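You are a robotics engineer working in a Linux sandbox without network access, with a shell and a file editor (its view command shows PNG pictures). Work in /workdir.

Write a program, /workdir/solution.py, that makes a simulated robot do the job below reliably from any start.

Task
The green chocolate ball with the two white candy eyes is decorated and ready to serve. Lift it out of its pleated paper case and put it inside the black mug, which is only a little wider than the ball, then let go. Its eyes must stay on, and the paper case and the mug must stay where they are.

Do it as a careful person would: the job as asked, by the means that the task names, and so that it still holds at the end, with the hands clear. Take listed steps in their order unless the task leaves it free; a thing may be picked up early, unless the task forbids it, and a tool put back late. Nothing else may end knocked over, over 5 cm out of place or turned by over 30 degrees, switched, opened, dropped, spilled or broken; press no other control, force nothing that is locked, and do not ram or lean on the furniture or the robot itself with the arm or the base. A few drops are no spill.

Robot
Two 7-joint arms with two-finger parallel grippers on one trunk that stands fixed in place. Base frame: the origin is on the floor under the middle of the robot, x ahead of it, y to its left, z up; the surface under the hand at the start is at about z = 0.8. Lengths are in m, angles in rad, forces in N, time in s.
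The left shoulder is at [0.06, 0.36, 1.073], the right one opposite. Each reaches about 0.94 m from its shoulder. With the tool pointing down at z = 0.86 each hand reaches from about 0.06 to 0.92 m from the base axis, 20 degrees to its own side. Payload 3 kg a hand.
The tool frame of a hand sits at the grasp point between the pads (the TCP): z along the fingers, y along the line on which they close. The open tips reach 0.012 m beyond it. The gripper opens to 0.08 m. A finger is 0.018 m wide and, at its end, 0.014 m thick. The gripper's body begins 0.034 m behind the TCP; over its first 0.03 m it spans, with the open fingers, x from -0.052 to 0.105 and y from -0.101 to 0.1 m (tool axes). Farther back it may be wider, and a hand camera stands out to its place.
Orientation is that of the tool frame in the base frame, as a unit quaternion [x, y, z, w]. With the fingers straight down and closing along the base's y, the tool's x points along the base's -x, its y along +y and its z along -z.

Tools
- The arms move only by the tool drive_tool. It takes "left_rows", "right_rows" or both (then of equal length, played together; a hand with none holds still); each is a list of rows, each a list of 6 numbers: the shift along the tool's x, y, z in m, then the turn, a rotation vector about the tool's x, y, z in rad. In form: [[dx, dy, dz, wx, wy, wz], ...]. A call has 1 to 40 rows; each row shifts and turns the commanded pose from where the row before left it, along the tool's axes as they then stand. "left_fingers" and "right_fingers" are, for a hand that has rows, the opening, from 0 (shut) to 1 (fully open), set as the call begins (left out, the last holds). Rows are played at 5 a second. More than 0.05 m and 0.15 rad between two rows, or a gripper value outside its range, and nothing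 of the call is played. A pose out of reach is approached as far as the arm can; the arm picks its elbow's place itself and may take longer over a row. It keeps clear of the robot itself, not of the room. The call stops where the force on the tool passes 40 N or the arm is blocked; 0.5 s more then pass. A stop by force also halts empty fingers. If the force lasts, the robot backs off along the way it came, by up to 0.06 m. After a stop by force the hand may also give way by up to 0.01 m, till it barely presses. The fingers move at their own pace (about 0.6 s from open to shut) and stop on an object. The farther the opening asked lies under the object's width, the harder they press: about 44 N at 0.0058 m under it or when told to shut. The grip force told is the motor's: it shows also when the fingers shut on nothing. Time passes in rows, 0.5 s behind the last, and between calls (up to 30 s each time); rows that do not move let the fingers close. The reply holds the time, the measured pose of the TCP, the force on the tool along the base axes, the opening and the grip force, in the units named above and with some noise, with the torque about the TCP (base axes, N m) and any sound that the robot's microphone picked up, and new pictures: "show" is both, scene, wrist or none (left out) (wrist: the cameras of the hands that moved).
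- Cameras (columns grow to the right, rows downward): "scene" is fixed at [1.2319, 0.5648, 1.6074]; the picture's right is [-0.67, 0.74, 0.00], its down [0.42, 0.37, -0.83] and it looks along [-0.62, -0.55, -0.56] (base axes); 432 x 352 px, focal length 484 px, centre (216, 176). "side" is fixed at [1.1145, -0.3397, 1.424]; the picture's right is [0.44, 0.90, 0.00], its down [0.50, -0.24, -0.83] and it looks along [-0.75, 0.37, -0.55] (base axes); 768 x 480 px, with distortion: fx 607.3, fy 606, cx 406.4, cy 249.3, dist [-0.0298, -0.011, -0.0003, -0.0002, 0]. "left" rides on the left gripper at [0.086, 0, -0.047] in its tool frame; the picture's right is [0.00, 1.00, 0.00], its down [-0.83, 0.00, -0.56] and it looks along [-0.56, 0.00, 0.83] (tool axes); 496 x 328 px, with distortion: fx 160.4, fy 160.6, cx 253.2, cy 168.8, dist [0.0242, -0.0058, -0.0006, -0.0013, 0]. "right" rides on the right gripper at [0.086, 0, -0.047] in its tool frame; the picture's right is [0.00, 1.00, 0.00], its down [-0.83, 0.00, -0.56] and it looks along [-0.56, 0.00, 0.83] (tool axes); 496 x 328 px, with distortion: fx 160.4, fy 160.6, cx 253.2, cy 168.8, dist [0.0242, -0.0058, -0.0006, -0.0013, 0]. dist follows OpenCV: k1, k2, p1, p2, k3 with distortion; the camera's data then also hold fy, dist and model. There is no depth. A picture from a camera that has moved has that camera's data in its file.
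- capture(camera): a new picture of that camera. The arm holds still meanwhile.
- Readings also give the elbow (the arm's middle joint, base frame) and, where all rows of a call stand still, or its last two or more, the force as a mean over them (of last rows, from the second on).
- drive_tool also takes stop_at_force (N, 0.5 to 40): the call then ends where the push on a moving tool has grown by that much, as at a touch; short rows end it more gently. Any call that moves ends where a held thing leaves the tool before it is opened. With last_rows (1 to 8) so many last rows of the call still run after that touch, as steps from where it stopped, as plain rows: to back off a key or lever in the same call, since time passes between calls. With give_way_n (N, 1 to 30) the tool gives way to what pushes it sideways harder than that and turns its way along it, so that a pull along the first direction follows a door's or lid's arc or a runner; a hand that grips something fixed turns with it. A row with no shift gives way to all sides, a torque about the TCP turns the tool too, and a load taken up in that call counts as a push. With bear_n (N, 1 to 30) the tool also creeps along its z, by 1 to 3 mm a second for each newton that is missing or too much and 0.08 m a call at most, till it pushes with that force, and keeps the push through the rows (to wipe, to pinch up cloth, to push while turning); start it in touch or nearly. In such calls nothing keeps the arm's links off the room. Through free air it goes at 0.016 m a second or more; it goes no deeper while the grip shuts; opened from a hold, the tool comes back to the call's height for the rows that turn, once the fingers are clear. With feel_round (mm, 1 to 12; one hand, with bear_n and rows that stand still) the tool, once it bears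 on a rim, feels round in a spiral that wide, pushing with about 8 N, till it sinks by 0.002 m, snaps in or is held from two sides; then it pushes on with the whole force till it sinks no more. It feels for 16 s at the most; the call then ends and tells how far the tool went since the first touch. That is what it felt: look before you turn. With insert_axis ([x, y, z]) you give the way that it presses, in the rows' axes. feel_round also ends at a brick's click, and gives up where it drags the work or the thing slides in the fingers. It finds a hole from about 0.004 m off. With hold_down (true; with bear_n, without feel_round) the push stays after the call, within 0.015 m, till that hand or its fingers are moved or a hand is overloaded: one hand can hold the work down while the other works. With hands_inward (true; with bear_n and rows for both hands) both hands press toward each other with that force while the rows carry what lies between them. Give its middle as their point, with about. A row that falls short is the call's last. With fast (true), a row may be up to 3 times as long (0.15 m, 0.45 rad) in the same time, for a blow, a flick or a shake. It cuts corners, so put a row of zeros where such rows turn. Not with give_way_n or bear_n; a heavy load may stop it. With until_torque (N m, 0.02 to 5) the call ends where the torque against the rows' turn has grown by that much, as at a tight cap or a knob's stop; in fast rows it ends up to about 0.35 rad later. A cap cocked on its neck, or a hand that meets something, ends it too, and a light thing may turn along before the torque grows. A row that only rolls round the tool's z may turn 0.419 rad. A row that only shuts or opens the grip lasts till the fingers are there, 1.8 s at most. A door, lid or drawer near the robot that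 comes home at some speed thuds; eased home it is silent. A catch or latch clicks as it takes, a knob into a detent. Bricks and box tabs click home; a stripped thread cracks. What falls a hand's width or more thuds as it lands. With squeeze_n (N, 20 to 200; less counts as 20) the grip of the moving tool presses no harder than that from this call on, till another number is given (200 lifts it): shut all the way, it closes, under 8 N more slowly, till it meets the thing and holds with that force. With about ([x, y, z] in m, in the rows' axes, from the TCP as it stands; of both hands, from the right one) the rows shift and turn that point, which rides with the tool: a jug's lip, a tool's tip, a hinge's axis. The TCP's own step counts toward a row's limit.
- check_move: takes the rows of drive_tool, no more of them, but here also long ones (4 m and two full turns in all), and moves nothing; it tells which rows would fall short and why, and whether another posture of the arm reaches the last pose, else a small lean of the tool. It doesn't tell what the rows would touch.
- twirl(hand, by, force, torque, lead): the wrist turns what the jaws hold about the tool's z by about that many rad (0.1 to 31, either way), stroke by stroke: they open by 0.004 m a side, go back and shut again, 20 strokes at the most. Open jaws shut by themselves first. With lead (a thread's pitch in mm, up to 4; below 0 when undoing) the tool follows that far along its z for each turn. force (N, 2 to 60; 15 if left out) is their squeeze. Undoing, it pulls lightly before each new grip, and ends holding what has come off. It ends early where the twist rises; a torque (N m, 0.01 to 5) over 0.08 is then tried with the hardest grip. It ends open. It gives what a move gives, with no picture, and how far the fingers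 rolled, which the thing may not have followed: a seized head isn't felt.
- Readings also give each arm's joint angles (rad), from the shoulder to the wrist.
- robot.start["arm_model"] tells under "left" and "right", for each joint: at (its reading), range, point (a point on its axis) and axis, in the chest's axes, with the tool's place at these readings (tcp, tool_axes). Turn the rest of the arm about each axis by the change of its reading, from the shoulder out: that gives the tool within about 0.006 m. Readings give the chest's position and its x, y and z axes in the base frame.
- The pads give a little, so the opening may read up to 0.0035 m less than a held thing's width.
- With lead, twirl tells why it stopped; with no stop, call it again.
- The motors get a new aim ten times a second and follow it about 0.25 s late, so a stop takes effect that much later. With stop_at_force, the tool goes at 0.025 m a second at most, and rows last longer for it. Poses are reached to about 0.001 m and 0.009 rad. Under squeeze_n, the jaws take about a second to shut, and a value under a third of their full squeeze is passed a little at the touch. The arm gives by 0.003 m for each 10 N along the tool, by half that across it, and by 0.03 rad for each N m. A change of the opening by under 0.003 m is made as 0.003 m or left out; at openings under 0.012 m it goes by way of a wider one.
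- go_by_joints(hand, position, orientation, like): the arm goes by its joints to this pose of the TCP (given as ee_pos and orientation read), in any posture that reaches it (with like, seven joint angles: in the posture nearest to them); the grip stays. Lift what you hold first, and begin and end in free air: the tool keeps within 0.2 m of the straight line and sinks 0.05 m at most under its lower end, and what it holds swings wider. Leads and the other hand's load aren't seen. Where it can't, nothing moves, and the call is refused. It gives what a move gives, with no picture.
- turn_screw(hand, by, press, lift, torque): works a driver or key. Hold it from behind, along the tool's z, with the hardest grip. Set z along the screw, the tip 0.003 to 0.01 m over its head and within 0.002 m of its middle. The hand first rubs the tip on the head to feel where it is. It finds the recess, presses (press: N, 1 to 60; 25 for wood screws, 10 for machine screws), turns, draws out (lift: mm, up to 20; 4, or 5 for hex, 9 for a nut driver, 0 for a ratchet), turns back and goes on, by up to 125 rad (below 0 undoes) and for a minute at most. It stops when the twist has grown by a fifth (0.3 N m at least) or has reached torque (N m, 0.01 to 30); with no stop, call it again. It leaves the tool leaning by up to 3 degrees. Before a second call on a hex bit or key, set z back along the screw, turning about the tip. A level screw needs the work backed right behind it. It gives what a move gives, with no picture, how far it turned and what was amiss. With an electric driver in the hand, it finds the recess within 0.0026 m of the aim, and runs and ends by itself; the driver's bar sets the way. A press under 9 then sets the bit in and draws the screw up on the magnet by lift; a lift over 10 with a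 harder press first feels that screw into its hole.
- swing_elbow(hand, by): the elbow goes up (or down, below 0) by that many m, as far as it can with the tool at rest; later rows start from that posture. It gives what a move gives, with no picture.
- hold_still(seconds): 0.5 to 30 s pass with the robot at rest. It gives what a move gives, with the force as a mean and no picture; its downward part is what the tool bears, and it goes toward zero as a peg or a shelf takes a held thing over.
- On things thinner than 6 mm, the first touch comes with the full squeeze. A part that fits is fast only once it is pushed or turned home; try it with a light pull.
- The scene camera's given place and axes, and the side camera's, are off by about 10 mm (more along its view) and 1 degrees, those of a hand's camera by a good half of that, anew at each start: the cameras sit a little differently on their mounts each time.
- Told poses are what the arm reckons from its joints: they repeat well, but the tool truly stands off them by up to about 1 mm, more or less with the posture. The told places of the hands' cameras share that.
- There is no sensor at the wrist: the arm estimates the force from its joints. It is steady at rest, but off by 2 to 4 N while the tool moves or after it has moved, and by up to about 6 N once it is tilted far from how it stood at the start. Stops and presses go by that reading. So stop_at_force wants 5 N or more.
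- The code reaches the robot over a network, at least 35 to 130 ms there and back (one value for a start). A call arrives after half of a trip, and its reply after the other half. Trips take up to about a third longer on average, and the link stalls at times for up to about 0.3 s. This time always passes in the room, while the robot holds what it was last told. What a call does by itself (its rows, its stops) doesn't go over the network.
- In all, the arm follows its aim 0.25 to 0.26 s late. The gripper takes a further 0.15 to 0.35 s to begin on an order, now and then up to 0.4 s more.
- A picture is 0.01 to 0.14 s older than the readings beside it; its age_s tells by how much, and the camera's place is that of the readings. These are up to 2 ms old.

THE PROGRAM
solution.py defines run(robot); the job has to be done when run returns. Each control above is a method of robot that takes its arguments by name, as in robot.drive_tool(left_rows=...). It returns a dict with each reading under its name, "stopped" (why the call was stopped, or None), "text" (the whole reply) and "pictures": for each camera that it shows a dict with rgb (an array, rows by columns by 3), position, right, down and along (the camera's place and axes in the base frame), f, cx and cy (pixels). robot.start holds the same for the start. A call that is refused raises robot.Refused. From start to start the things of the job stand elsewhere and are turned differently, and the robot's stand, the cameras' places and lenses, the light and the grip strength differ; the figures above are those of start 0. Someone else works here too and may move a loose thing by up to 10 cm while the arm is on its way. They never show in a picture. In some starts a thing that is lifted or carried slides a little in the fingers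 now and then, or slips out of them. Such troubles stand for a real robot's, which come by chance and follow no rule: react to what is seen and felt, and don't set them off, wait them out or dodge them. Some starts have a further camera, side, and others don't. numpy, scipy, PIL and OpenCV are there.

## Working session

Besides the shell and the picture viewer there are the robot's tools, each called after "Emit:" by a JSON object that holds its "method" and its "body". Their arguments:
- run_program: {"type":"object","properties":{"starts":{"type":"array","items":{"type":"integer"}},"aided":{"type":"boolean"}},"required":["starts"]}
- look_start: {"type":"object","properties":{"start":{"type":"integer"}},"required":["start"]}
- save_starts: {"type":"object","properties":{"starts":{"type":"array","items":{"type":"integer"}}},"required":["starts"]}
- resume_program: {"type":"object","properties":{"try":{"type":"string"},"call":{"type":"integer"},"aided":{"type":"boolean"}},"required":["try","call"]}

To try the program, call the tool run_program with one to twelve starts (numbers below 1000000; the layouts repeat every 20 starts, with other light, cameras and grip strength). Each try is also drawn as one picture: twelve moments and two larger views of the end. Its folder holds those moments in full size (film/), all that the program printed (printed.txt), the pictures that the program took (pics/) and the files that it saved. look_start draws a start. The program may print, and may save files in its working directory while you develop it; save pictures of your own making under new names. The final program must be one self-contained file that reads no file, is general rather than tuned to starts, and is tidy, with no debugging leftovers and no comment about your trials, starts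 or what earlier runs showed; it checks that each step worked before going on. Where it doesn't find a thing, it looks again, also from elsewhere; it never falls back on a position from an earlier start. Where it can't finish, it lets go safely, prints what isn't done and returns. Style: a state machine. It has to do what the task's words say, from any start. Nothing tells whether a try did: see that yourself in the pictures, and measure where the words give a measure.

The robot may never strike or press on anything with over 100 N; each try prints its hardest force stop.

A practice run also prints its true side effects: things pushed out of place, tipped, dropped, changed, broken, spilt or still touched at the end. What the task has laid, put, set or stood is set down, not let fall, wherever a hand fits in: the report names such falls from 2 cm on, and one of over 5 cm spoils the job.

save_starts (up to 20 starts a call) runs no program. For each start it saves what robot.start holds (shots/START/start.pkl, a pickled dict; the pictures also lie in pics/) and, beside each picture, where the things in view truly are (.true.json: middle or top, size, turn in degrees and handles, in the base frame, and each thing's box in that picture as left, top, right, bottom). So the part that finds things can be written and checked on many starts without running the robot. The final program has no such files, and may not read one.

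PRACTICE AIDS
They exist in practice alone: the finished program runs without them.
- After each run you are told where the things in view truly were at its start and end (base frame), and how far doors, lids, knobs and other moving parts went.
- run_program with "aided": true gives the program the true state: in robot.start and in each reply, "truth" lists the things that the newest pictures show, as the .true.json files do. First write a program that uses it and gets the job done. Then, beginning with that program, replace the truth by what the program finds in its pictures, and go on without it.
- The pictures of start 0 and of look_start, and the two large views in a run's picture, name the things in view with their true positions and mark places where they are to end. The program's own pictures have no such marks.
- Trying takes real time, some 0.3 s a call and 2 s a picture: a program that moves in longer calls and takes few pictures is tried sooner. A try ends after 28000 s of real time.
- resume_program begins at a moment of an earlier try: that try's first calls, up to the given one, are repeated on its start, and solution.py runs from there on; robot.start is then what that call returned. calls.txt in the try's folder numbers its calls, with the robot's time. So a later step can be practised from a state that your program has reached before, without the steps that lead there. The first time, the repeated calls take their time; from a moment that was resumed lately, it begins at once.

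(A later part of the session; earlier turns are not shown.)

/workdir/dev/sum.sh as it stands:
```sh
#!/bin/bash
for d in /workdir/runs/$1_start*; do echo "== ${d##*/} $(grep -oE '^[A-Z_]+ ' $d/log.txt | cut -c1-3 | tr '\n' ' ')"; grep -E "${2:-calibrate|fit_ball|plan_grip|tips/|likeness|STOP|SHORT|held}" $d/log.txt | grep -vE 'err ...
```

Emit:
{"method": "run_program", "body": {"starts": [53,54,55,56,57,58], "aided": true}}

```text
start 53: the program ran to its end; ended at 291 s after 145 calls; force stops 0; side effects: none; picture: runs/009_start53/film.png
truly, at the start (base frame, m): chocolate bomb with eyes middle [0.812, 0.053, 0.833], turned -90.0 degrees; mug middle [0.57, 0.03, 0.847], turned 15.0 degrees; short flameless candle middle [0.848, -0.188, 0.875], turned -50.0 degrees; round piping nozzle middle [0.672, -0.394, 0.814], turned -4.0 degrees; right eye of the bomb middle [0.813, 0.043, 0.866], turned -116.0 degrees; left eye of the bomb middle [0.806, 0.059, 0.866], turned -79.0 degrees; grass piping nozzle middle [0.751, -0.394, 0.814], turned -177.0 degrees; skeleton hand ornament middle [0.798, 0.217, 0.821], turned -90.0 degrees; skull stopper middle [0.956, -0.122, 0.945], turned -108.0 degrees
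truly, at the end (base frame, m): chocolate bomb with eyes middle [0.555, 0.026, 0.839], turned 95.0 degrees; mug middle [0.57, 0.03, 0.847], turned 15.0 degrees; left eye of the bomb middle [0.565, -0.002, 0.821], turned 70.0 degrees; right eye of the bomb middle [0.571, 0.012, 0.812], turned 133.0 degrees; paper case of the bomb with eyes middle [0.811, 0.049, 0.815], turned -70.0 degrees; skeleton hand ornament middle [0.798, 0.217, 0.821], turned -90.0 degrees; food brush middle [0.883, 0.02, 0.842], turned -111.0 degrees; small bowl middle [0.867, -0.006, 0.82], turned -90.0 degrees; bat stopper middle [0.959, 0.003, 0.934], turned -95.0 degrees; string lights middle [0.911, 0.078, 0.81]; short flameless candle middle [0.848, -0.189, 0.875], turned -50.0 degrees; skull stopper middle [0.956, -0.122, 0.945], turned -108.0 degrees; potion bottle middle [0.959, 0.003, 0.858], turned -95.0 degrees; lace cloth middle [0.937, 0.08, 0.8], its own corners [[0.638, 0.48, 0.8], [0.638, -0.32, 0.8], [1.235, -0.32, 0.8], [1.235, 0.48, 0.8]], 100% lying open; tall flameless candle middle [1.009, 0.115, 0.895], turned -90.0 degrees
The ball is in the mug.

start 54: the program ran to its end; ended at 171 s after 80 calls; force stops 0; side effects: bomb on the floor; stuck eye on the floor; stuck eye on the floor; picture: runs/009_start54/film.png
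truly, at the start (base frame, m): chocolate bomb with eyes middle [0.761, 0.003, 0.833], turned -90.0 degrees; mug middle [0.484, -0.222, 0.847], turned 38.0 degrees; right eye of the bomb middle [0.763, -0.007, 0.866], turned -116.0 degrees; skeleton hand ornament middle [0.748, 0.167, 0.821], turned -90.0 degrees; round piping nozzle middle [0.622, -0.444, 0.814], turned -4.0 degrees; paper case of the bomb with eyes middle [0.762, 0.0, 0.815], turned -70.0 degrees; bat stopper middle [0.909, -0.047, 0.934], turned -95.0 degrees; food brush middle [0.833, -0.03, 0.842], turned -111.0 degrees; short flameless candle middle [0.798, -0.238, 0.875], turned -50.0 degrees; grass piping nozzle middle [0.701, -0.444, 0.814], turned -177.0 degrees; small bowl middle [0.817, -0.056, 0.82], turned -90.0 degrees; round-tip piping bag middle [0.619, -0.538, 0.82]; tall flameless candle middle [0.959, 0.065, 0.895], turned -90.0 degrees; string lights middle [0.861, 0.028, 0.81]
truly, at the end (base frame, m): chocolate bomb with eyes middle [-0.097, -0.271, 0.032], turned 28.0 degrees; mug middle [0.484, -0.222, 0.847], turned 36.0 degrees; bat stopper middle [0.909, -0.047, 0.934], turned -95.0 degrees; paper case of the bomb with eyes middle [0.762, 0.0, 0.815], turned -70.0 degrees; food brush middle [0.833, -0.03, 0.842], turned -111.0 degrees; skeleton hand ornament middle [0.748, 0.167, 0.821], turned -90.0 degrees; skull stopper middle [0.906, -0.172, 0.945], turned -108.0 degrees; small bowl middle [0.817, -0.056, 0.82], turned -90.0 degrees; tall flameless candle middle [0.959, 0.065, 0.895], turned -90.0 degrees; string lights middle [0.861, 0.028, 0.81]; potion bottle middle [0.909, -0.047, 0.858], turned -95.0 degrees; lace cloth middle [0.886, 0.03, 0.8], its own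 corners [[0.588, 0.43, 0.8], [0.588, -0.37, 0.8], [1.185, -0.37, 0.8], [1.185, 0.43, 0.8]], 100% lying open; resin skull middle [0.934, 0.212, 0.875], turned -50.0 degrees; raven stopper middle [1.007, -0.115, 0.954], turned -98.0 degrees; short flameless candle middle [0.798, -0.238, 0.875], turned -50.0 degrees
Not done: the ball with the eyes was not found.

start 55: the program ran to its end; ended at 218 s after 104 calls; force stops 0; side effects: bomb on the floor; stuck eye on the floor; stuck eye on the floor; picture: runs/009_start55/film.png
truly, at the start (base frame, m): chocolate bomb with eyes middle [0.712, 0.103, 0.833], turned -90.0 degrees; mug middle [0.399, -0.135, 0.847], turned 66.0 degrees; short flameless candle middle [0.748, -0.138, 0.875], turned -50.0 degrees; left eye of the bomb middle [0.706, 0.109, 0.866], turned -79.0 degrees; round piping nozzle middle [0.572, -0.344, 0.814], turned -4.0 degrees; skeleton hand ornament middle [0.698, 0.267, 0.821], turned -90.0 degrees; right eye of the bomb middle [0.713, 0.093, 0.866], turned -116.0 degrees; grass piping nozzle middle [0.651, -0.344, 0.814], turned -177.0 degrees; skull stopper middle [0.856, -0.072, 0.945], turned -108.0 degrees; round-tip piping bag middle [0.569, -0.438, 0.82]; paper case of the bomb with eyes middle [0.712, 0.1, 0.815], turned -70.0 degrees; grass-tip piping bag middle [0.652, -0.438, 0.821]; food brush middle [0.783, 0.07, 0.842], turned -111.0 degrees; eye dish middle [0.755, -0.36, 0.807], turned -90.0 degrees; bat stopper middle [0.859, 0.053, 0.934], turned -95.0 degrees
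truly, at the end (base frame, m): chocolate bomb with eyes middle [0.453, 1.424, 0.032], turned 47.0 degrees; mug middle [0.398, -0.134, 0.847], turned 67.0 degrees; bat stopper middle [0.859, 0.053, 0.934], turned -95.0 degrees; skull stopper middle [0.856, -0.072, 0.945], turned -108.0 degrees; food brush middle [0.783, 0.07, 0.842], turned -111.0 degrees; short flameless candle middle [0.748, -0.138, 0.875], turned -50.0 degrees; raven stopper middle [0.957, -0.015, 0.954], turned -98.0 degrees; small bowl middle [0.767, 0.044, 0.82], turned -90.0 degrees; paper case of the bomb with eyes middle [0.712, 0.101, 0.815], turned -70.0 degrees; potion bottle middle [0.859, 0.053, 0.858], turned -95.0 degrees; tall flameless candle middle [0.909, 0.165, 0.895], turned -90.0 degrees; potion bottle middle [0.856, -0.072, 0.864], turned -108.0 degrees; string lights middle [0.811, 0.128, 0.81]; lace cloth middle [0.837, 0.13, 0.8], its own corners [[0.538, 0.53, 0.8], [0.538, -0.27, 0.8], [1.135, -0.27, 0.8], [1.135, 0.53, 0.8]], 100% lying open; skeleton hand ornament middle [0.698, 0.267, 0.821], turned -90.0 degrees; potion bottle middle [0.957, -0.016, 0.869], turned -98.0 degrees
truly, parts that move: right table drawer slides from 0 (shut) to 360 (open) mm: 0 at the start, 0 to 0 on the way, 0 at the end
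Not done: the ball with the eyes was not found.

start 56: the program ran to its end; ended at 304 s after 167 calls; force stops 0; side effects: case was pushed out of place; picture: runs/009_start56/film.png
truly, at the start (base frame, m): chocolate bomb with eyes middle [0.762, 0.103, 0.833], turned -90.0 degrees; mug middle [0.468, -0.047, 0.847], turned -33.0 degrees; left eye of the bomb middle [0.756, 0.109, 0.866], turned -79.0 degrees; round piping nozzle middle [0.622, -0.344, 0.814], turned -4.0 degrees; right eye of the bomb middle [0.763, 0.093, 0.866], turned -116.0 degrees; skeleton hand ornament middle [0.748, 0.267, 0.821], turned -90.0 degrees; short flameless candle middle [0.798, -0.138, 0.875], turned -50.0 degrees; grass piping nozzle middle [0.701, -0.344, 0.814], turned -177.0 degrees; round-tip piping bag middle [0.619, -0.438, 0.82]; paper case of the bomb with eyes middle [0.762, 0.1, 0.815], turned -70.0 degrees; grass-tip piping bag middle [0.702, -0.438, 0.821]
truly, at the end (base frame, m): chocolate bomb with eyes middle [0.454, -0.036, 0.839], turned 82.0 degrees; mug middle [0.468, -0.047, 0.847], turned -33.0 degrees; right eye of the bomb middle [0.446, -0.012, 0.816], turned 109.0 degrees; left eye of the bomb middle [0.437, -0.027, 0.811], turned 77.0 degrees; short flameless candle middle [0.798, -0.138, 0.875], turned -50.0 degrees; round piping nozzle middle [0.622, -0.344, 0.814], turned -4.0 degrees; grass piping nozzle middle [0.701, -0.344, 0.814], turned -177.0 degrees; small bowl middle [0.817, 0.044, 0.82], turned -90.0 degrees; food brush middle [0.833, 0.069, 0.842], turned -111.0 degrees; skull stopper middle [0.906, -0.072, 0.945], turned -108.0 degrees; round-tip piping bag middle [0.619, -0.438, 0.82]; bat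 stopper middle [0.909, 0.053, 0.934], turned -95.0 degrees
truly, parts that move: remote off button slides from 0 (shut) to 2 (open) mm: -0 at the start, -0 to -0 on the way, -0 at the end; remote on button slides from 0 (shut) to 2 (open) mm: -0 at the start, -0 to -0 on the way, -0 at the end; string lights switch slides from -12 (shut) to 0 (open) mm: -0 at the start, -0 to -0 on the way, -0 at the end
The ball is in the mug.

start 57: the program ran to its end; ended at 200 s after 105 calls; force stops 0; side effects: none; picture: runs/009_start57/film.png
truly, at the start (base frame, m): chocolate bomb with eyes middle [0.761, 0.003, 0.833], turned -90.0 degrees; mug middle [0.464, -0.146, 0.847], turned -146.0 degrees; skeleton hand ornament middle [0.748, 0.167, 0.821], turned -90.0 degrees; left eye of the bomb middle [0.755, 0.009, 0.866], turned -79.0 degrees; round piping nozzle middle [0.622, -0.444, 0.814], turned -4.0 degrees; right eye of the bomb middle [0.763, -0.007, 0.866], turned -116.0 degrees; grass piping nozzle middle [0.701, -0.444, 0.814], turned -177.0 degrees; round-tip piping bag middle [0.619, -0.538, 0.82]; short flameless candle middle [0.798, -0.238, 0.875], turned -50.0 degrees; grass-tip piping bag middle [0.702, -0.538, 0.821]; paper case of the bomb with eyes middle [0.762, 0.0, 0.815], turned -70.0 degrees
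truly, at the end (base frame, m): chocolate bomb with eyes middle [0.481, -0.136, 0.839], turned -159.0 degrees; mug middle [0.464, -0.146, 0.847], turned -147.0 degrees; right eye of the bomb middle [0.452, -0.126, 0.825], turned -125.0 degrees; left eye of the bomb middle [0.463, -0.128, 0.811], turned -179.0 degrees; short flameless candle middle [0.798, -0.238, 0.875], turned -50.0 degrees; round piping nozzle middle [0.622, -0.444, 0.814], turned -4.0 degrees; paper case of the bomb with eyes middle [0.762, 0.0, 0.815], turned -70.0 degrees; small bowl middle [0.817, -0.056, 0.82], turned -90.0 degrees; skull stopper middle [0.906, -0.172, 0.945], turned -108.0 degrees; grass piping nozzle middle [0.701, -0.444, 0.814], turned -177.0 degrees; food brush middle [0.833, -0.03, 0.842], turned -111.0 degrees; bat stopper middle [0.909, -0.047, 0.934], turned -95.0 degrees; round-tip piping bag middle [0.619, -0.538, 0.82]; potion bottle middle [0.906, -0.172, 0.864], turned -108.0 degrees; candy eye middle [0.781, -0.448, 0.806], turned 40.0 degrees
truly, parts that move: string lights switch slides from -12 (shut) to 0 (open) mm: -0 at the start, -0 to -0 on the way, -0 at the end
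The ball is in the mug.

start 58: the program ran to its end; ended at 237 s after 113 calls; force stops 0; side effects: bomb on the floor; stuck eye on the floor; stuck eye on the floor; picture: runs/009_start58/film.png
truly, at the start (base frame, m): chocolate bomb with eyes middle [0.761, 0.003, 0.833], turned -90.0 degrees; mug middle [0.382, -0.215, 0.847], turned -157.0 degrees; round piping nozzle middle [0.622, -0.444, 0.814], turned -4.0 degrees; short flameless candle middle [0.798, -0.238, 0.875], turned -50.0 degrees; grass piping nozzle middle [0.701, -0.444, 0.814], turned -177.0 degrees; round-tip piping bag middle [0.619, -0.538, 0.82]; grass-tip piping bag middle [0.702, -0.538, 0.821]; skull stopper middle [0.906, -0.172, 0.945], turned -108.0 degrees
truly, at the end (base frame, m): chocolate bomb with eyes middle [-0.552, 0.039, 0.032], turned -143.0 degrees; mug middle [0.381, -0.214, 0.847], turned -157.0 degrees; paper case of the bomb with eyes middle [0.761, 0.002, 0.815], turned -70.0 degrees; skeleton hand ornament middle [0.748, 0.168, 0.821], turned -90.0 degrees; food brush middle [0.833, -0.03, 0.842], turned -111.0 degrees; bat stopper middle [0.909, -0.047, 0.934], turned -95.0 degrees
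truly, parts that move: string lights switch slides from -12 (shut) to 0 (open) mm: -0 at the start, -0 to -0 on the way, -0 at the end
Not done: the ball with the eyes was not found.
```

```bash
cd /workdir; dev/sum.sh 009 "calibrate N|plan_grip|tips/|STOP s|SHORT|INJECT|truth" 1900 | sed -E 's/stopped in row//g; s/the commanded pose[^|]*//g; s/array//g; s/off \[[^]]*\]//g; s/the force on the tool changed by as much as was asked/force/g'
```

```text
== 009_start53 SEA INS FIN APP GRI LIF REC CHE INS APP GRI LIF REC CHE INS APP GRI LIF REC CHE INS APP GRI LIF REC CHE INS APP GRI LIF REC CHE INS APP GRI LIF CAR LOW REL CHE END 
truth ball [812. 53. 833.] eyes [([ 1., -10., 33.]), ([-6., 6., 33.])]|plan_grip left  turn 0.15 lean 0.12 -0.03|LIFT open 0.0618 tips/ball [-0.4 -0.7 0.7]|STOP  12 (left hand): the held thing left the tool; |truth ball [695. -21. 832.] eyes [([ 5., -20., -27.]), ([ 10., -30., -14.])]|plan_grip left  turn 0.15 lean -0.00 0.00|LIFT open 0.0618 tips/ball [0.9 1. 1. ]|INJECT gap [ 818.2 -101.1] eyes [34, 34]|truth ball [ 828. -115. 832.] eyes [([ 5., -19., -27.]), ([ 5., -30., -14.])]|plan_grip right  turn -1.05 lean 0.18 -0.16|LIFT open 0.0616 tips/ball [-0.5 0.3 3.1]|STOP  6 (right hand): the held thing left the tool; |truth ball [805. -84. 832.] eyes [([ 7., -32., -10.]), ([ 0., -34., 6.])]|plan_grip right  turn -1.50 lean -0.00 0.00|LIFT open 0.0618 tips/ball [-1.1 0.6 1.8]|STOP  6 (right hand): the held thing left the tool; |truth ball [ 798. -108. 832.] eyes [([ 11., -16., -27.]), ([ 1., -28., -18.])]|plan_grip right  turn -0.30 lean 0.36 0.01|LIFT open 0.0612 tips/ball [-2.9 1.4 4.9]|INJECT bones [708.3 123.5] eyes [35, 34]|truth ball [706. 126. 832.] eyes [([ 23., -8., -24.]), ([ 20., -23., -15.])]|plan_grip right  turn 0.30 lean 0.07 0.10|LIFT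 open 0.0629 tips/ball [-1.5 -0.6 2.2]|RELEASE open 0.0629 tips/mug [1.4 1.7 1.2]|
== 009_start54 SEA INS FIN APP GRI LIF REC CHE SEA SEA SEA SEA SEA SEA SEA SEA SEA SEA SEA SEA SEA SEA SEA SEA SEA SEA SEA SEA SEA GIV END 
truth ball [761. 3. 833.] eyes [([ 2., -10., 33.]), ([-6., 6., 33.])]|plan_grip left  turn -0.90 lean -0.00 0.00|LIFT open 0.062 tips/ball [ 0.5 -1. 0. ]|INJECT mug [ 454.2 -306.2] eyes [35, 34]|
== 009_start55 SEA INS FIN APP GRI LIF REC CHE INS APP GRI LIF REC CHE SEA SEA SEA SEA SEA SEA SEA SEA SEA SEA SEA SEA SEA SEA SEA SEA SEA SEA SEA SEA SEA GIV END 
truth ball [712. 103. 833.] eyes [([-6., 6., 33.]), ([ 1., -10., 33.])]|plan_grip left  turn 0.30 lean -0.00 0.00|LIFT open 0.0619 tips/ball [ 0.4 1.7 -1.4]|INJECT mug [ 462. -174.1] eyes [34, 35]|truth ball [618. -48. 832.] eyes [([ 31., -4., -14.]), ([ 21., 4., -26.])]|plan_grip left  turn -0.00 lean -0.00 0.00|LIFT open 0.0619 tips/ball [ 1.7 1.5 -0.5]|INJECT mugrim [406.2 -89. ] eyes [34, 35]|
== 009_start56 SEA INS FIN APP GRI LIF REC CHE SEA INS APP GRI LIF REC CHE SEA INS APP GRI LIF REC CHE INS APP GRI LIF REC CHE SEA INS APP GRI INS APP GRI LIF CAR REC CHE INS APP GRI LIF CAR LOW REL CHE END 
truth ball [762. 103. 833.] eyes [([-6., 6., 33.]), ([ 1., -10., 33.])]|plan_grip left  turn -0.45 lean -0.00 0.00|LIFT open 0.0619 tips/ball [2.1 0.1 1.2]|STOP  17 (left hand): the held thing left the tool; |truth ball [652. 242. 833.] eyes [([-8., 4., 33.]), ([ 4., -9., 32.])]|plan_grip left  turn -0.00 lean -0.00 0.00|LIFT open 0.0619 tips/ball [-0.3 1.4 0. ]|STOP  6 (left hand): the held thing left the tool; |truth ball [651. 242. 833.] eyes [([-8., 4., 33.]), ([ 5., -8., 32.])]|plan_grip left  turn -0.00 lean -0.00 0.00|LIFT open 0.0619 tips/ball [0.7 1.6 0. ]|STOP  15 (left hand): the held thing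 left the tool; |truth ball [769. 105. 832.] eyes [([ -2., -30., 17.]), ([ 15., -23., 20.])]|plan_grip left  turn -0.75 lean -0.00 0.00|LIFT open 0.0619 tips/ball [0.2 0.3 1.5]|INJECT mug [397.7 13.5] eyes [34, 35]|truth ball [334. -82. 832.] eyes [([ 29., 4., -18.]), ([ 19., -7., -28.])]|plan_grip left  turn -2.85 lean -0.13 0.12|STOP  6 (left hand): force; |SHORT [333.9 -84.7 846.6] [ 1.8 -2.4 14.7 1.7 -1.2 2.6]|truth ball [334. -82. 832.] eyes [([ 29., 4., -18.]), ([ 19., -7., -28.])]|plan_grip left  turn -1.80 lean -0.10 0.28|LIFT open 0.0587 tips/ball [ 0.4 -3.6 10.7]|STOP  4 (left hand): the held thing left the tool; |truth ball [353. -63. 832.] eyes [([ 18., -9., -28.]), ([ 10., -24.,
== 009_start57 SEA INS FIN APP GRI LIF REC CHE INS APP GRI LIF REC CHE SEA INS APP GRI LIF REC CHE INS APP GRI LIF CAR LOW REL CHE END 
truth ball [761. 3. 833.] eyes [([-6., 6., 33.]), ([ 2., -10., 33.])]|plan_grip left  turn -0.75 lean -0.00 0.00|LIFT open 0.0619 tips/ball [ 2.4 -2.3 -0.9]|INJECT case [686.5 10.4] eyes [34, 35]|truth ball [623. 73. 832.] eyes [([-14., -14., -27.]), ([-21., 3., -26.])]|plan_grip left  turn 0.15 lean -0.00 0.00|LIFT open 0.0619 tips/ball [0.1 0.5 0. ]|INJECT mug [416.7 -96.7] eyes [34, 34]|truth ball [390. -68. 832.] eyes [([-23., -4., -25.]), ([-16., 12., -28.])]|plan_grip left  turn 0.60 lean -0.00 0.00|LIFT open 0.0619 tips/ball [-0.1 -0.1 0. ]|INJECT bones [641.5 69. ] eyes [35, 34]|truth ball [622. -18. 832.] eyes [([-18., 6., -28.]), ([-30., 4., -14.])]|plan_grip left  turn -0.00 lean -0.00 0.00|LIFT open 0.0619 tips/ball [3. 1. 0.5]|STOP  6 (left hand): force; |SHORT [ 481.3 -139.6 907.1] [ 0.8 0.9 0.4 -3.4 5.4 -2.5]|RELEASE open 0.0619 tips/mug [ 2.2 -3.1 0.5]|
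== 009_start58 SEA INS FIN APP GRI LIF REC CHE SEA INS APP GRI LIF REC CHE SEA SEA SEA SEA SEA SEA SEA SEA SEA SEA SEA INS SEA SEA SEA SEA SEA SEA SEA SEA SEA GIV END 
truth ball [761. 3. 833.] eyes [([-6., 7., 33.]), ([ 2., -9., 33.])]|plan_grip left  turn 0.30 lean -0.00 0.00|LIFT open 0.0619 tips/ball [0.4 1.3 0.2]|STOP  5 (left hand): the held thing left the tool; |truth ball [761. 6. 833.] eyes [([-6., 6., 33.]), ([ 2., -10., 33.])]|plan_grip left  turn -0.90 lean -0.00 0.00|LIFT open 0.0619 tips/ball [-0.4 -1.4 0.9]|INJECT mug [ 397.9 -281.6] eyes [34, 34]|
```

```bash
cd /workdir; ls; cat build.sh; wc -l src/*; cat src/1_head.py src/2_calib.py
```

```text
build.sh
dev
mont.py
pics
runs
shots
solution.py
src
start0
tab.py
v
#!/bin/bash
cd /workdir
cat src/1_head.py src/2_calib.py src/3_find.py src/4_hand.py src/5_job.py > dev/sol.py
cat dev/sol.py "$@" > solution.py
python -c "import ast;ast.parse(open('solution.py').read())"; wc -l solution.py
  183 src/1_head.py
   90 src/2_calib.py
  229 src/3_find.py
  170 src/4_hand.py
  347 src/5_job.py
 1019 total
"""Lift the chocolate ball with the candy eyes out of its paper case and put it into the mug.

The hand camera is calibrated on the table top from a few views. The same views give the
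ball, its eyes, the mug and a map of what stands around. A state machine then grips the
ball at its equator, lowers it into the mug's mouth as far as the fingers allow and lets go.
"""
from collections import Counter
from enum import Enum, auto
from itertools import combinations, cycle

import cv2
import numpy as np
from scipy.ndimage import maximum_filter, median_filter
from scipy.optimize import least_squares
from scipy.spatial.transform import Rotation

# The things of the job (m).
TABLE_GUESS = 0.8
BALL_RADIUS = 0.032
BALL_OUTLINE = 0.0311     # the glossy edge makes the ball look a little smaller
EYE_RADIUS = 0.005
CASE_HEIGHT = 0.029
MUG_RADIUS = 0.039
MUG_HEIGHT = 0.095
MUG_FLOOR = 0.008
MUG_LIP = 0.0379          # where the pale lip meets the black glaze
TALLEST = 0.21            # nothing on the table is taken to be higher

# The robot (m, rad, N).
SHOULDER = np.array([0.06, 0.36, 1.073])
ARM_LENGTH = 0.705        # shoulder to wrist, short of full stretch
WRIST = np.array([0.088, 0.207])   # wrist joint beside and behind the TCP
CAMERA = np.array([0.086, 0.0, -0.047])
TIP = 0.012
PAD_HALF_WIDTH = 0.009
SQUEEZE = 20
TOUCH = 6
CLEARANCE = 0.018         # under the carried ball
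TRAVEL_HEIGHT = 0.25      # of the TCP over the table
PARKED = np.array([0.35, 0.55, 1.2])

# Openings of the grip (m): narrower is empty, wider has paper between pad and ball.
EMPTY_GRIP = 0.05
BARE_GRIP = 0.0635

# Scores of a mug in a picture.
MUG_LIKELY = 0.45
MUG_SURE = 0.7

UP = np.array([0.0, 0.0, 1.0])
FLAT = np.eye(3)[:2]
POINTING_DOWN = np.diag([-1.0, 1.0, -1.0])
ANGLES = np.linspace(0, 2 * np.pi, 96, endpoint=False)
CIRCLE = np.column_stack([np.cos(ANGLES), np.sin(ANGLES), np.zeros_like(ANGLES)])


def unit(vector):
    return vector / np.linalg.norm(vector, axis=-1, keepdims=True)


def apart(a, b):
    """Horizontal distance between two points."""
    return float(np.hypot(a[0] - b[0], a[1] - b[1]))


def at_height(point, z):
    return np.array([point[0], point[1], z])


def blur(image, sigma):
    return cv2.GaussianBlur(image, (0, 0), sigma)


def lattice(*ranges):
    return np.stack(np.meshgrid(*ranges), -1).reshape(-1, len(ranges))


def level_grid(middle, half, cell, z):
    steps = np.arange(-half, half + cell / 2, cell)
    x, y = np.meshgrid(middle[0] + steps, middle[1] + steps)
    return np.stack([x, y, np.full_like(x, z)], -1)


def sphere_directions(count):
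    height = np.linspace(-1, 1, count)
    turn = np.arange(count) * np.pi * (3 - np.sqrt(5))
    width = np.sqrt(1 - height ** 2)
    return np.column_stack([width * np.cos(turn), width * np.sin(turn), height])


def climb(score, start, axes, steps):
    """Coarse-to-fine search along `axes` for the point with the best score."""
    offsets = lattice(*[np.arange(-4, 5)] * len(axes)) @ np.asarray(axes)
    best = np.array(start, float)
    for step in steps:
        trials = best + step * offsets
        scores = score(trials)
        best = trials[np.argmax(scores)]
    return best, float(scores.max())


def peaks(scores, grid, floor, spacing, count):
    """(grid point, score) of the highest local maxima of a score map."""
    found = (scores == maximum_filter(scores, spacing)) & (scores > floor)
    return sorted(zip(grid[found], scores[found]), key=lambda item: -item[1])[:count]


# ---------------------------------------------------------------- pictures

class View:
    """A picture with its camera model. `mount` corrects the told pose, in camera axes."""

    def __init__(self, picture, mount, holding=False):
        self.holding = holding
        self.focal = np.array([picture["f"], picture.get("fy", picture["f"])])
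        self.centre = np.array([picture["cx"], picture["cy"]])
        self.dist = np.array(picture.get("dist", np.zeros(5)), float)
        told = np.column_stack([picture[key] for key in ("right", "down", "along")])
        self.told_axes = Rotation.from_matrix(told).as_matrix()
        self.told_place = np.array(picture["position"], float)
        self.set_mount(mount)

        # Brightness and colour are taken relative to the lit part of the table.
        rgb = blur(picture["rgb"].astype(np.float32), 0.7)
        red, green, total = rgb[..., 0], rgb[..., 1], rgb.sum(2)
        lit = red > np.median(red)
        usual_green = np.median(green[lit] / red[lit]) * red
        self.light = total / np.median(total[lit])
        self.shade = np.log(self.light + 0.05)
        self.tint = (green - usual_green) / (green + usual_green + 12)
        self.green = self.tint * np.clip(3 - 3 * self.light, 0, 1)

    def set_mount(self, mount):
        self.place = self.told_place + self.told_axes @ mount[:3]
        self.axes = self.told_axes @ Rotation.from_rotvec(mount[3:]).as_matrix()

    def distort(self, xy):
        k1, k2, p1, p2, k3 = self.dist
        x, y = xy[..., 0], xy[..., 1]
        r2 = np.minimum(x * x + y * y, 4.5)
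        gain = 1 + r2 * (k1 + r2 * (k2 + r2 * k3))
        return np.stack([x * gain + 2 * p1 * x * y + p2 * (r2 + 2 * x * x),
                         y * gain + p1 * (r2 + 2 * y * y) + 2 * p2 * x * y], -1)

    def project(self, points):
        local = (np.asarray(points) - self.place) @ self.axes
        xy = local[..., :2] / np.maximum(local[..., 2:], 1e-6)
        return self.distort(np.clip(xy, -4, 4)) * self.focal + self.centre

    def shows(self, pixels):
        height, width = self.light.shape
        return np.all((pixels >= 1) & (pixels <= (width - 2, height - 2)), -1)

    def pixel_size(self, points):
        depth = (np.mean(np.atleast_2d(points), 0) - self.place) @ self.axes[:, 2]
        return max(depth, 0.02) / self.focal[0]

    def outline(self, centres, radius):
        """Pixels on the outlines of spheres: sphere by angle by 2."""
        offset = np.atleast_2d(centres) - self.place
        along = unit(offset)
        right = unit(np.cross(self.axes[:, 1], along))
        down = np.cross(along, right)
        sine = np.minimum(radius / np.linalg.norm(offset, axis=1), 0.95)[:, None, None]
        across = right[:, None] * CIRCLE[:, :1] + down[:, None] * CIRCLE[:, 1:2]
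        return self.project(self.place + along[:, None] * np.sqrt(1 - sine ** 2) + across * sine)

    def past_fingers(self, points):
        """Whether the points are in the picture and not behind the fingers or a held ball."""
        local = (np.asarray(points) - self.place) @ self.axes
        side, low = (local[..., i] / np.maximum(local[..., 2], 1e-6) for i in (0, 1))
        behind = (low > 0.25) & (np.abs(side) > 0.27) & (np.abs(side) < 0.45 + 1.1 * low)
        if self.holding:
            behind |= np.hypot(side, np.minimum(low - 0.36, 0)) < 0.36
        return self.shows(self.project(points)) & ~behind


def sample(image, pixels):
    places = pixels.reshape(-1, pixels.shape[-2], 2).astype(np.float32)
    values = cv2.remap(image, places, None, cv2.INTER_LINEAR, borderMode=cv2.BORDER_REPLICATE)
    return values.reshape(pixels.shape[:-1])


# ---------------------------------------------------------------- calibration

def table_texture(view, grid):
    """The table's pattern as seen from straight above, and where it can be trusted."""
    flat = sample(view.shade, view.project(grid))
    steep = unit(grid - view.place)[..., 2] < -0.5
    return blur(flat, 0.6) - blur(flat, 5), view.past_fingers(grid) & steep


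def match_patch(source, target, u, v, half, search):
    """The shift in cells at which the patch of `source` at (u, v) is found in `target`."""
    reach = half + search
    score = cv2.matchTemplate(target[v - reach:v + reach + 1, u - reach:u + reach + 1],
                              source[v - half:v + half + 1, u - half:u + half + 1],
                              cv2.TM_CCOEFF_NORMED)
    _, best, _, (i, j) = cv2.minMaxLoc(score)
    if best < 0.75 or not (0 < i < 2 * search and 0 < j < 2 * search):
        return None
    fine = [0.5 * (before - after) / min(before - 2 * at + after, -1e-9)
            for before, at, after in (score[j, i - 1:i + 2], score[j - 1:j + 2, i])]
    return np.array([i - search + fine[0], j - search + fine[1], 0.0])


def match_table(views, middle, search, cell=0.0015, half=13):
    """For pairs of views, the rays (in camera axes) toward the same spots of the table."""
    grid = level_grid(middle, 0.3, cell, middle[2])
    textures, usable = [], []
    for view in views:
        texture, valid = table_texture(view, grid)
        textures.append(texture)
        usable.append(cv2.erode(valid.astype(np.uint8), np.ones((2 * half + 9,) * 2)))
    inner = np.zeros_like(usable[0])
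    inner[half + search:-half - search, half + search:-half - search] = 1
    pairs = []
    for a in range(len(views) - 1):
        corners = cv2.goodFeaturesToTrack(textures[a], 150, 0.03, 10,
                                          mask=usable[a] * inner, blockSize=11)
        corners = [] if corners is None else corners[:, 0].astype(int)
        for b in range(a + 1, len(views)):
            spots = []
            for u, v in corners:
                if usable[b][v, u]:
                    shift = match_patch(textures[a], textures[b], u, v, half, search)
                    if shift is not None:
                        spots.append((grid[v, u], grid[v, u] + cell * shift))
            if len(spots) >= 8:
                spots = np.array(spots)
                pairs.append([(i, (spots[:, k] - views[i].place) @ views[i].axes)
                              for k, i in enumerate((a, b))])
    return pairs


def calibrate(views, middle):
    """The camera's mount error and the table's height that make the views agree, or None.

    Each view also gets a small error of its own, for the arm's reckoning.
    """
    spread = np.r_[[0.007] * 3, [0.012] * 3, 0.002, np.tile([0.0004] * 3 + [0.0008] * 3, len(views))]
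    unknown = np.zeros(len(spread))

    def apply(values):
        for view, own in zip(views, values[7:].reshape(-1, 6)):
            view.set_mount(values[:6] + own)
        return TABLE_GUESS + values[6]

    def spots(index, rays, z):
        view = views[index]
        rays = rays @ view.axes.T
        return view.place[:2] + rays[:, :2] * (z - view.place[2]) / rays[:, 2:]

    def gaps(values):
        z = apply(values)
        return np.concatenate([spots(*first, z) - spots(*second, z) for first, second in pairs])

    def residuals(values):
        return np.r_[(gaps(values) * weight).ravel(), values / spread]

    for search, tolerance in ((22, 0.002), (5, 0.0005), (4, 0.0004)):
        pairs = match_table(views, at_height(middle, apply(unknown)), search)
        if len(pairs) < len(views):
            return None
        for _ in range(3):
            miss = np.linalg.norm(gaps(unknown), axis=1, keepdims=True)
            weight = 1000 / (1 + (miss / max(tolerance, np.median(miss))) ** 2)
            unknown = least_squares(residuals, unknown, x_scale=spread, max_nfev=4).x
    if np.median(np.linalg.norm(gaps(unknown), axis=1)) > 0.001:
        return None
    return unknown[:6], TABLE_GUESS + unknown[6]
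```

```bash
cd /workdir; cat src/3_find.py
```

```text
# ---------------------------------------------------------------- the ball

def ball_colour(view, centres):
    """How well green fills the outline of a ball at each centre and ends there (at most 1)."""
    def share(pixels):
        return (np.clip(10 * sample(view.green, pixels) - 0.2, 0, 1) * view.shows(pixels)).mean(1)

    inside = [view.outline(centres, k * BALL_RADIUS)[:, ::4] for k in (0.3, 0.6, 0.8)]
    around = view.outline(centres, 1.25 * BALL_RADIUS)[:, ::2]
    return share(np.concatenate(inside, 1)) - 0.7 * share(around)


def ball_edge(view, centres, colour_weight):
    """How much of the outline of a ball at each centre lies on an edge (at most 1)."""
    band = max(1.1 * view.pixel_size(centres), 0.0007)
    inner, outer = (view.outline(centres, BALL_OUTLINE + k * band) for k in (-1, 1))
    step = sample(view.shade, outer) - sample(view.shade, inner)
    fade = sample(view.green, inner) - sample(view.green, outer)
    edge = np.tanh(3 * np.maximum(step, -0.5 * step) + colour_weight * fade)
    return (edge * view.shows(outer)).mean(1)


def mean_over(views, score):
    return lambda centres: np.mean([score(view, centres) for view in views], 0)


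def green_balls(view, table):
    """Places on the table where the view shows something green and round, best first."""
    grid = level_grid(view.place, 0.9, 0.005, table + BALL_RADIUS)
    pixels = view.project(grid)
    green = np.clip(10 * sample(view.green, pixels) - 0.2, 0, 1) * view.shows(pixels)
    found = [climb(lambda c: ball_colour(view, c), start, FLAT, (0.005, 0.0015))
             for start, _ in peaks(blur(green.astype(np.float32), 3), grid, 0.25, 9, 16)]
    places = []
    for place, score in sorted(found, key=lambda item: -item[1]):
        if score > 0.25 and all(apart(place, other) > 0.03 for other in places):
            places.append(place)
    return places


def fit_ball(views, guess, axes):
    """The ball's centre near `guess`, moved along `axes`, and how green it is in each view."""
    edge = mean_over(views, lambda view, centres: ball_edge(view, centres, 12))
    centre, _ = climb(edge, guess, axes, (0.0022, 0.0005))
    return centre, [float(ball_colour(view, centre)[0]) for view in views]


def fit_held_ball(view, guess, closing_axis):
    """The centre of the ball between the fingers, and the share of its outline that is seen."""
    def edge(centres):
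        return ball_edge(view, centres, 0)

    ray = unit(guess - view.place)
    down = np.cross(ray, closing_axis)
    centre, _ = climb(edge, guess, [down, 2 * ray], (0.002, 0.001))
    return climb(edge, centre, [down, 2.5 * ray, closing_axis], (0.0005, 0.0002))


def is_green(view, centre):
    """Whether a good part of the picture is green where a ball at `centre` would show."""
    pixels = np.concatenate([view.outline(centre, k * BALL_RADIUS) for k in (0.2, 0.4, 0.6, 0.8)])
    return np.percentile(sample(view.green, pixels), 75) > 0.075


def case_likeness(before, after, rim):
    """How alike two views show the near side of the paper case's rim (at most 1)."""
    near = CIRCLE[CIRCLE @ unit((before.place - rim) * (1, 1, 0)) > 0.3]
    band = np.array([rim + radius * near for radius in np.arange(0.034, 0.044, 0.001)])
    first, second = (sample(view.shade, view.project(band)).ravel() for view in (before, after))
    return np.corrcoef(first, second)[0, 1]


def find_eyes(views, centre, facing=0.3, agree=2):
    """Directions from the ball's centre to the pale spots that the views agree on."""
    directions = sphere_directions(3000)
    points = centre + (BALL_RADIUS + 0.003) * directions
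    paleness = np.full((len(views), len(points)), np.nan)
    for row, view in zip(paleness, views):
        seen = (np.sum(unit(view.place - points) * directions, 1) > facing) & view.past_fingers(points)
        if seen.sum() > 50:
            shade = sample(view.shade, view.project(points[seen]))
            row[seen] = np.clip(shade - np.percentile(shade, 35), 0, 1.2)
    count = np.isfinite(paleness).sum(0)
    ordered = np.sort(np.nan_to_num(paleness, nan=9.0), 0)
    typical = ordered[(np.maximum(count, 1) - 1) // 2, np.arange(len(points))]
    directions, typical = directions[count >= agree], typical[count >= agree]
    nearness = directions @ directions.T
    spot = nearness > np.cos(EYE_RADIUS / BALL_RADIUS)
    ring = (nearness > np.cos(2.2 * EYE_RADIUS / BALL_RADIUS)) & ~spot
    contrast = (spot @ typical / np.maximum(spot.sum(1), 12)
                - 0.7 * ring @ typical / np.maximum(ring.sum(1), 1))
    eyes = []
    while len(eyes) < 2 and contrast.size and contrast.max() > 0.5:
        best = np.argmax(contrast)
        eyes.append(directions[best])
        contrast[nearness[best] > np.cos(2 * EYE_RADIUS / BALL_RADIUS)] = 0
    return eyes


def is_face(eyes):
    """Whether the spots are two eyes side by side on the upper half."""
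    return len(eyes) == 2 and eyes[0] @ eyes[1] > 0.7 and min(eye[2] for eye in eyes) > 0.1


# ---------------------------------------------------------------- the mug

def mug_mouths(view, table):
    """(place, score) of where a pale ring encloses something dark and smooth."""
    cell = 0.0015
    grid = level_grid(view.place, 0.6, cell, table + MUG_HEIGHT)
    pixels, seen = view.project(grid), view.past_fingers(grid)
    shade = sample(view.shade, pixels)
    ridge = np.tanh(8 * (shade - blur(shade, 2))) * seen
    dark = np.clip(2 - 2.2 * sample(view.light, pixels), 0, 1) * seen
    radius = np.linalg.norm(level_grid((0, 0), 0.06, cell, 0.0), axis=-1)

    def ring(middle, width):
        weight = np.exp(-((radius - middle) / width) ** 2)
        return weight / weight.sum()

    lip = (ring(MUG_LIP - 0.001, 0.0012) - 0.2 * ring(MUG_LIP - 0.005, 0.0015)
           - 0.3 * ring(MUG_RADIUS + 0.0015, 0.0012))
    mouth, around = ring(0.015, 0.012), ring(0.052, 0.006)
    score = (cv2.filter2D(ridge, -1, lip) - 0.35 * cv2.filter2D(np.abs(ridge), -1, mouth)
             + cv2.filter2D(dark, -1, 0.3 * mouth - 0.35 * around))
    return peaks(score, grid, 0.15, 31, 5)


def fit_lip(view, guess, reach):
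    """The middle of the mug's mouth near `guess`, and how well its lip shows (at most 1)."""
    band = max(0.9 * view.pixel_size(guess), 0.0007)
    seen = view.past_fingers(guess + (MUG_RADIUS + 0.003) * CIRCLE)

    def match(centres):
        inside, lip, glaze, outside = (
            sample(view.shade, view.project(centres[:, None] + (MUG_LIP + k * band) * CIRCLE))
            for k in (-3, -1, 1, 3))
        votes = (2 * np.tanh(4 * (lip - glaze)) + np.tanh(4 * (lip - inside))
                 + np.tanh(4 * (outside - glaze))) / 4
        return votes[:, seen].sum(1) / max(seen.sum(), len(CIRCLE) / 3)

    return climb(match, guess, FLAT, (reach / 4, 0.0004, 0.0001))


def mugs(view, table):
    """(middle of the mouth, score) of what may be the mug, best first."""
    found = []
    for start, mouth in mug_mouths(view, table):
        centre, lip = fit_lip(view, start, 0.006)
        found.append((centre, mouth + lip))
    return sorted((item for item in found if item[1] > MUG_LIKELY), key=lambda item: -item[1])


# ---------------------------------------------------------------- what stands around

class HeightMap:
    """The heights of the things around a point, from several views of it.

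    Space is free where a camera looks through it at bare table. Of what is left of a
    column, the highest level on whose colour the views agree is taken as its top.
    """

    CELL = 0.004
    HALF = 0.22

    def __init__(self, views, middle, table):
        self.columns = level_grid(middle, self.HALF, self.CELL, table)
        cell, half = 0.003, 0.7
        bare = self.bare_table(views, level_grid(middle, half, cell, table))
        levels = np.arange(table, table + TALLEST, 0.005)
        solid = np.ones(self.columns.shape[:2], bool)
        discord = []
        for z in levels:
            points = self.columns + (z - table) * UP
            discord.append(np.where(solid, self.discord(views, points), np.inf))
            for view, mask in zip(views, bare):
                spots = view.place + (points - view.place) * (table - view.place[2]) / (z - view.place[2])
                solid &= sample(mask, (spots[..., :2] - middle[:2] + half) / cell) < 0.5
        agreed = np.array(discord) < np.min(discord, 0) + 0.02
        self.tops = median_filter(np.where(agreed, levels[:, None, None], table).max(0), 3)

    @staticmethod
    def discord(views, points):
        """How much the views differ on the colour of each point."""
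        pixels = [view.project(points) for view in views]
        colours = [np.stack([sample(view.shade, at), 4 * sample(view.tint, at)])
                   for view, at in zip(views, pixels)]
        seen = [view.past_fingers(points) for view in views]
        total, count = np.zeros((2, *points.shape[:2]))
        for a, b in combinations(range(len(views)), 2):
            count += seen[a] & seen[b]
            total += (seen[a] & seen[b]) * np.minimum(np.abs(colours[a] - colours[b]).sum(0), 0.6)
        return (blur(total, 1.2) + 0.15) / (blur(count, 1.2) + 0.5)

    @staticmethod
    def bare_table(views, grid):
        """For each view, where on the grid it sees the table itself."""
        patterns, plausible = [], []
        for view in views:
            pixels = view.project(grid)
            shade = sample(view.shade, pixels)
            patterns.append(blur(shade, 1) - blur(shade, 4))
            plausible.append(view.past_fingers(grid) & (blur(shade, 2.5) > -1.5)
                             & (np.abs(blur(sample(view.tint, pixels), 1.5)) < 0.05))
        energy = [blur(pattern ** 2, 3) for pattern in patterns]
        masks = []
        for a, pattern in enumerate(patterns):
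            agreed = np.zeros(pattern.shape, bool)
            for b, other in enumerate(patterns):
                if b != a:
                    difference = blur((pattern - other) ** 2, 3)
                    agreed |= plausible[b] & (difference < 0.3 * (energy[a] + energy[b]) + 0.0004)
            mask = cv2.morphologyEx((agreed & plausible[a]).astype(np.uint8), cv2.MORPH_OPEN, np.ones((5, 5)))
            mask[[0, -1]] = mask[:, [0, -1]] = 0
            masks.append(mask.astype(np.float32))
        return masks

    def within(self, point, radius):
        return np.linalg.norm((self.columns - point)[..., :2], axis=-1) < radius

    def top(self, points):
        """The height of what stands under each point; outside the map, the table's."""
        corner = self.columns[0, 0]
        cells = np.round((points - corner)[..., :2] / self.CELL).astype(int)
        inside = np.all((cells >= 0) & (cells < len(self.tops)), -1)
        cells = np.clip(cells, 0, len(self.tops) - 1)
        return np.where(inside, self.tops[cells[..., 1], cells[..., 0]], corner[2])
```

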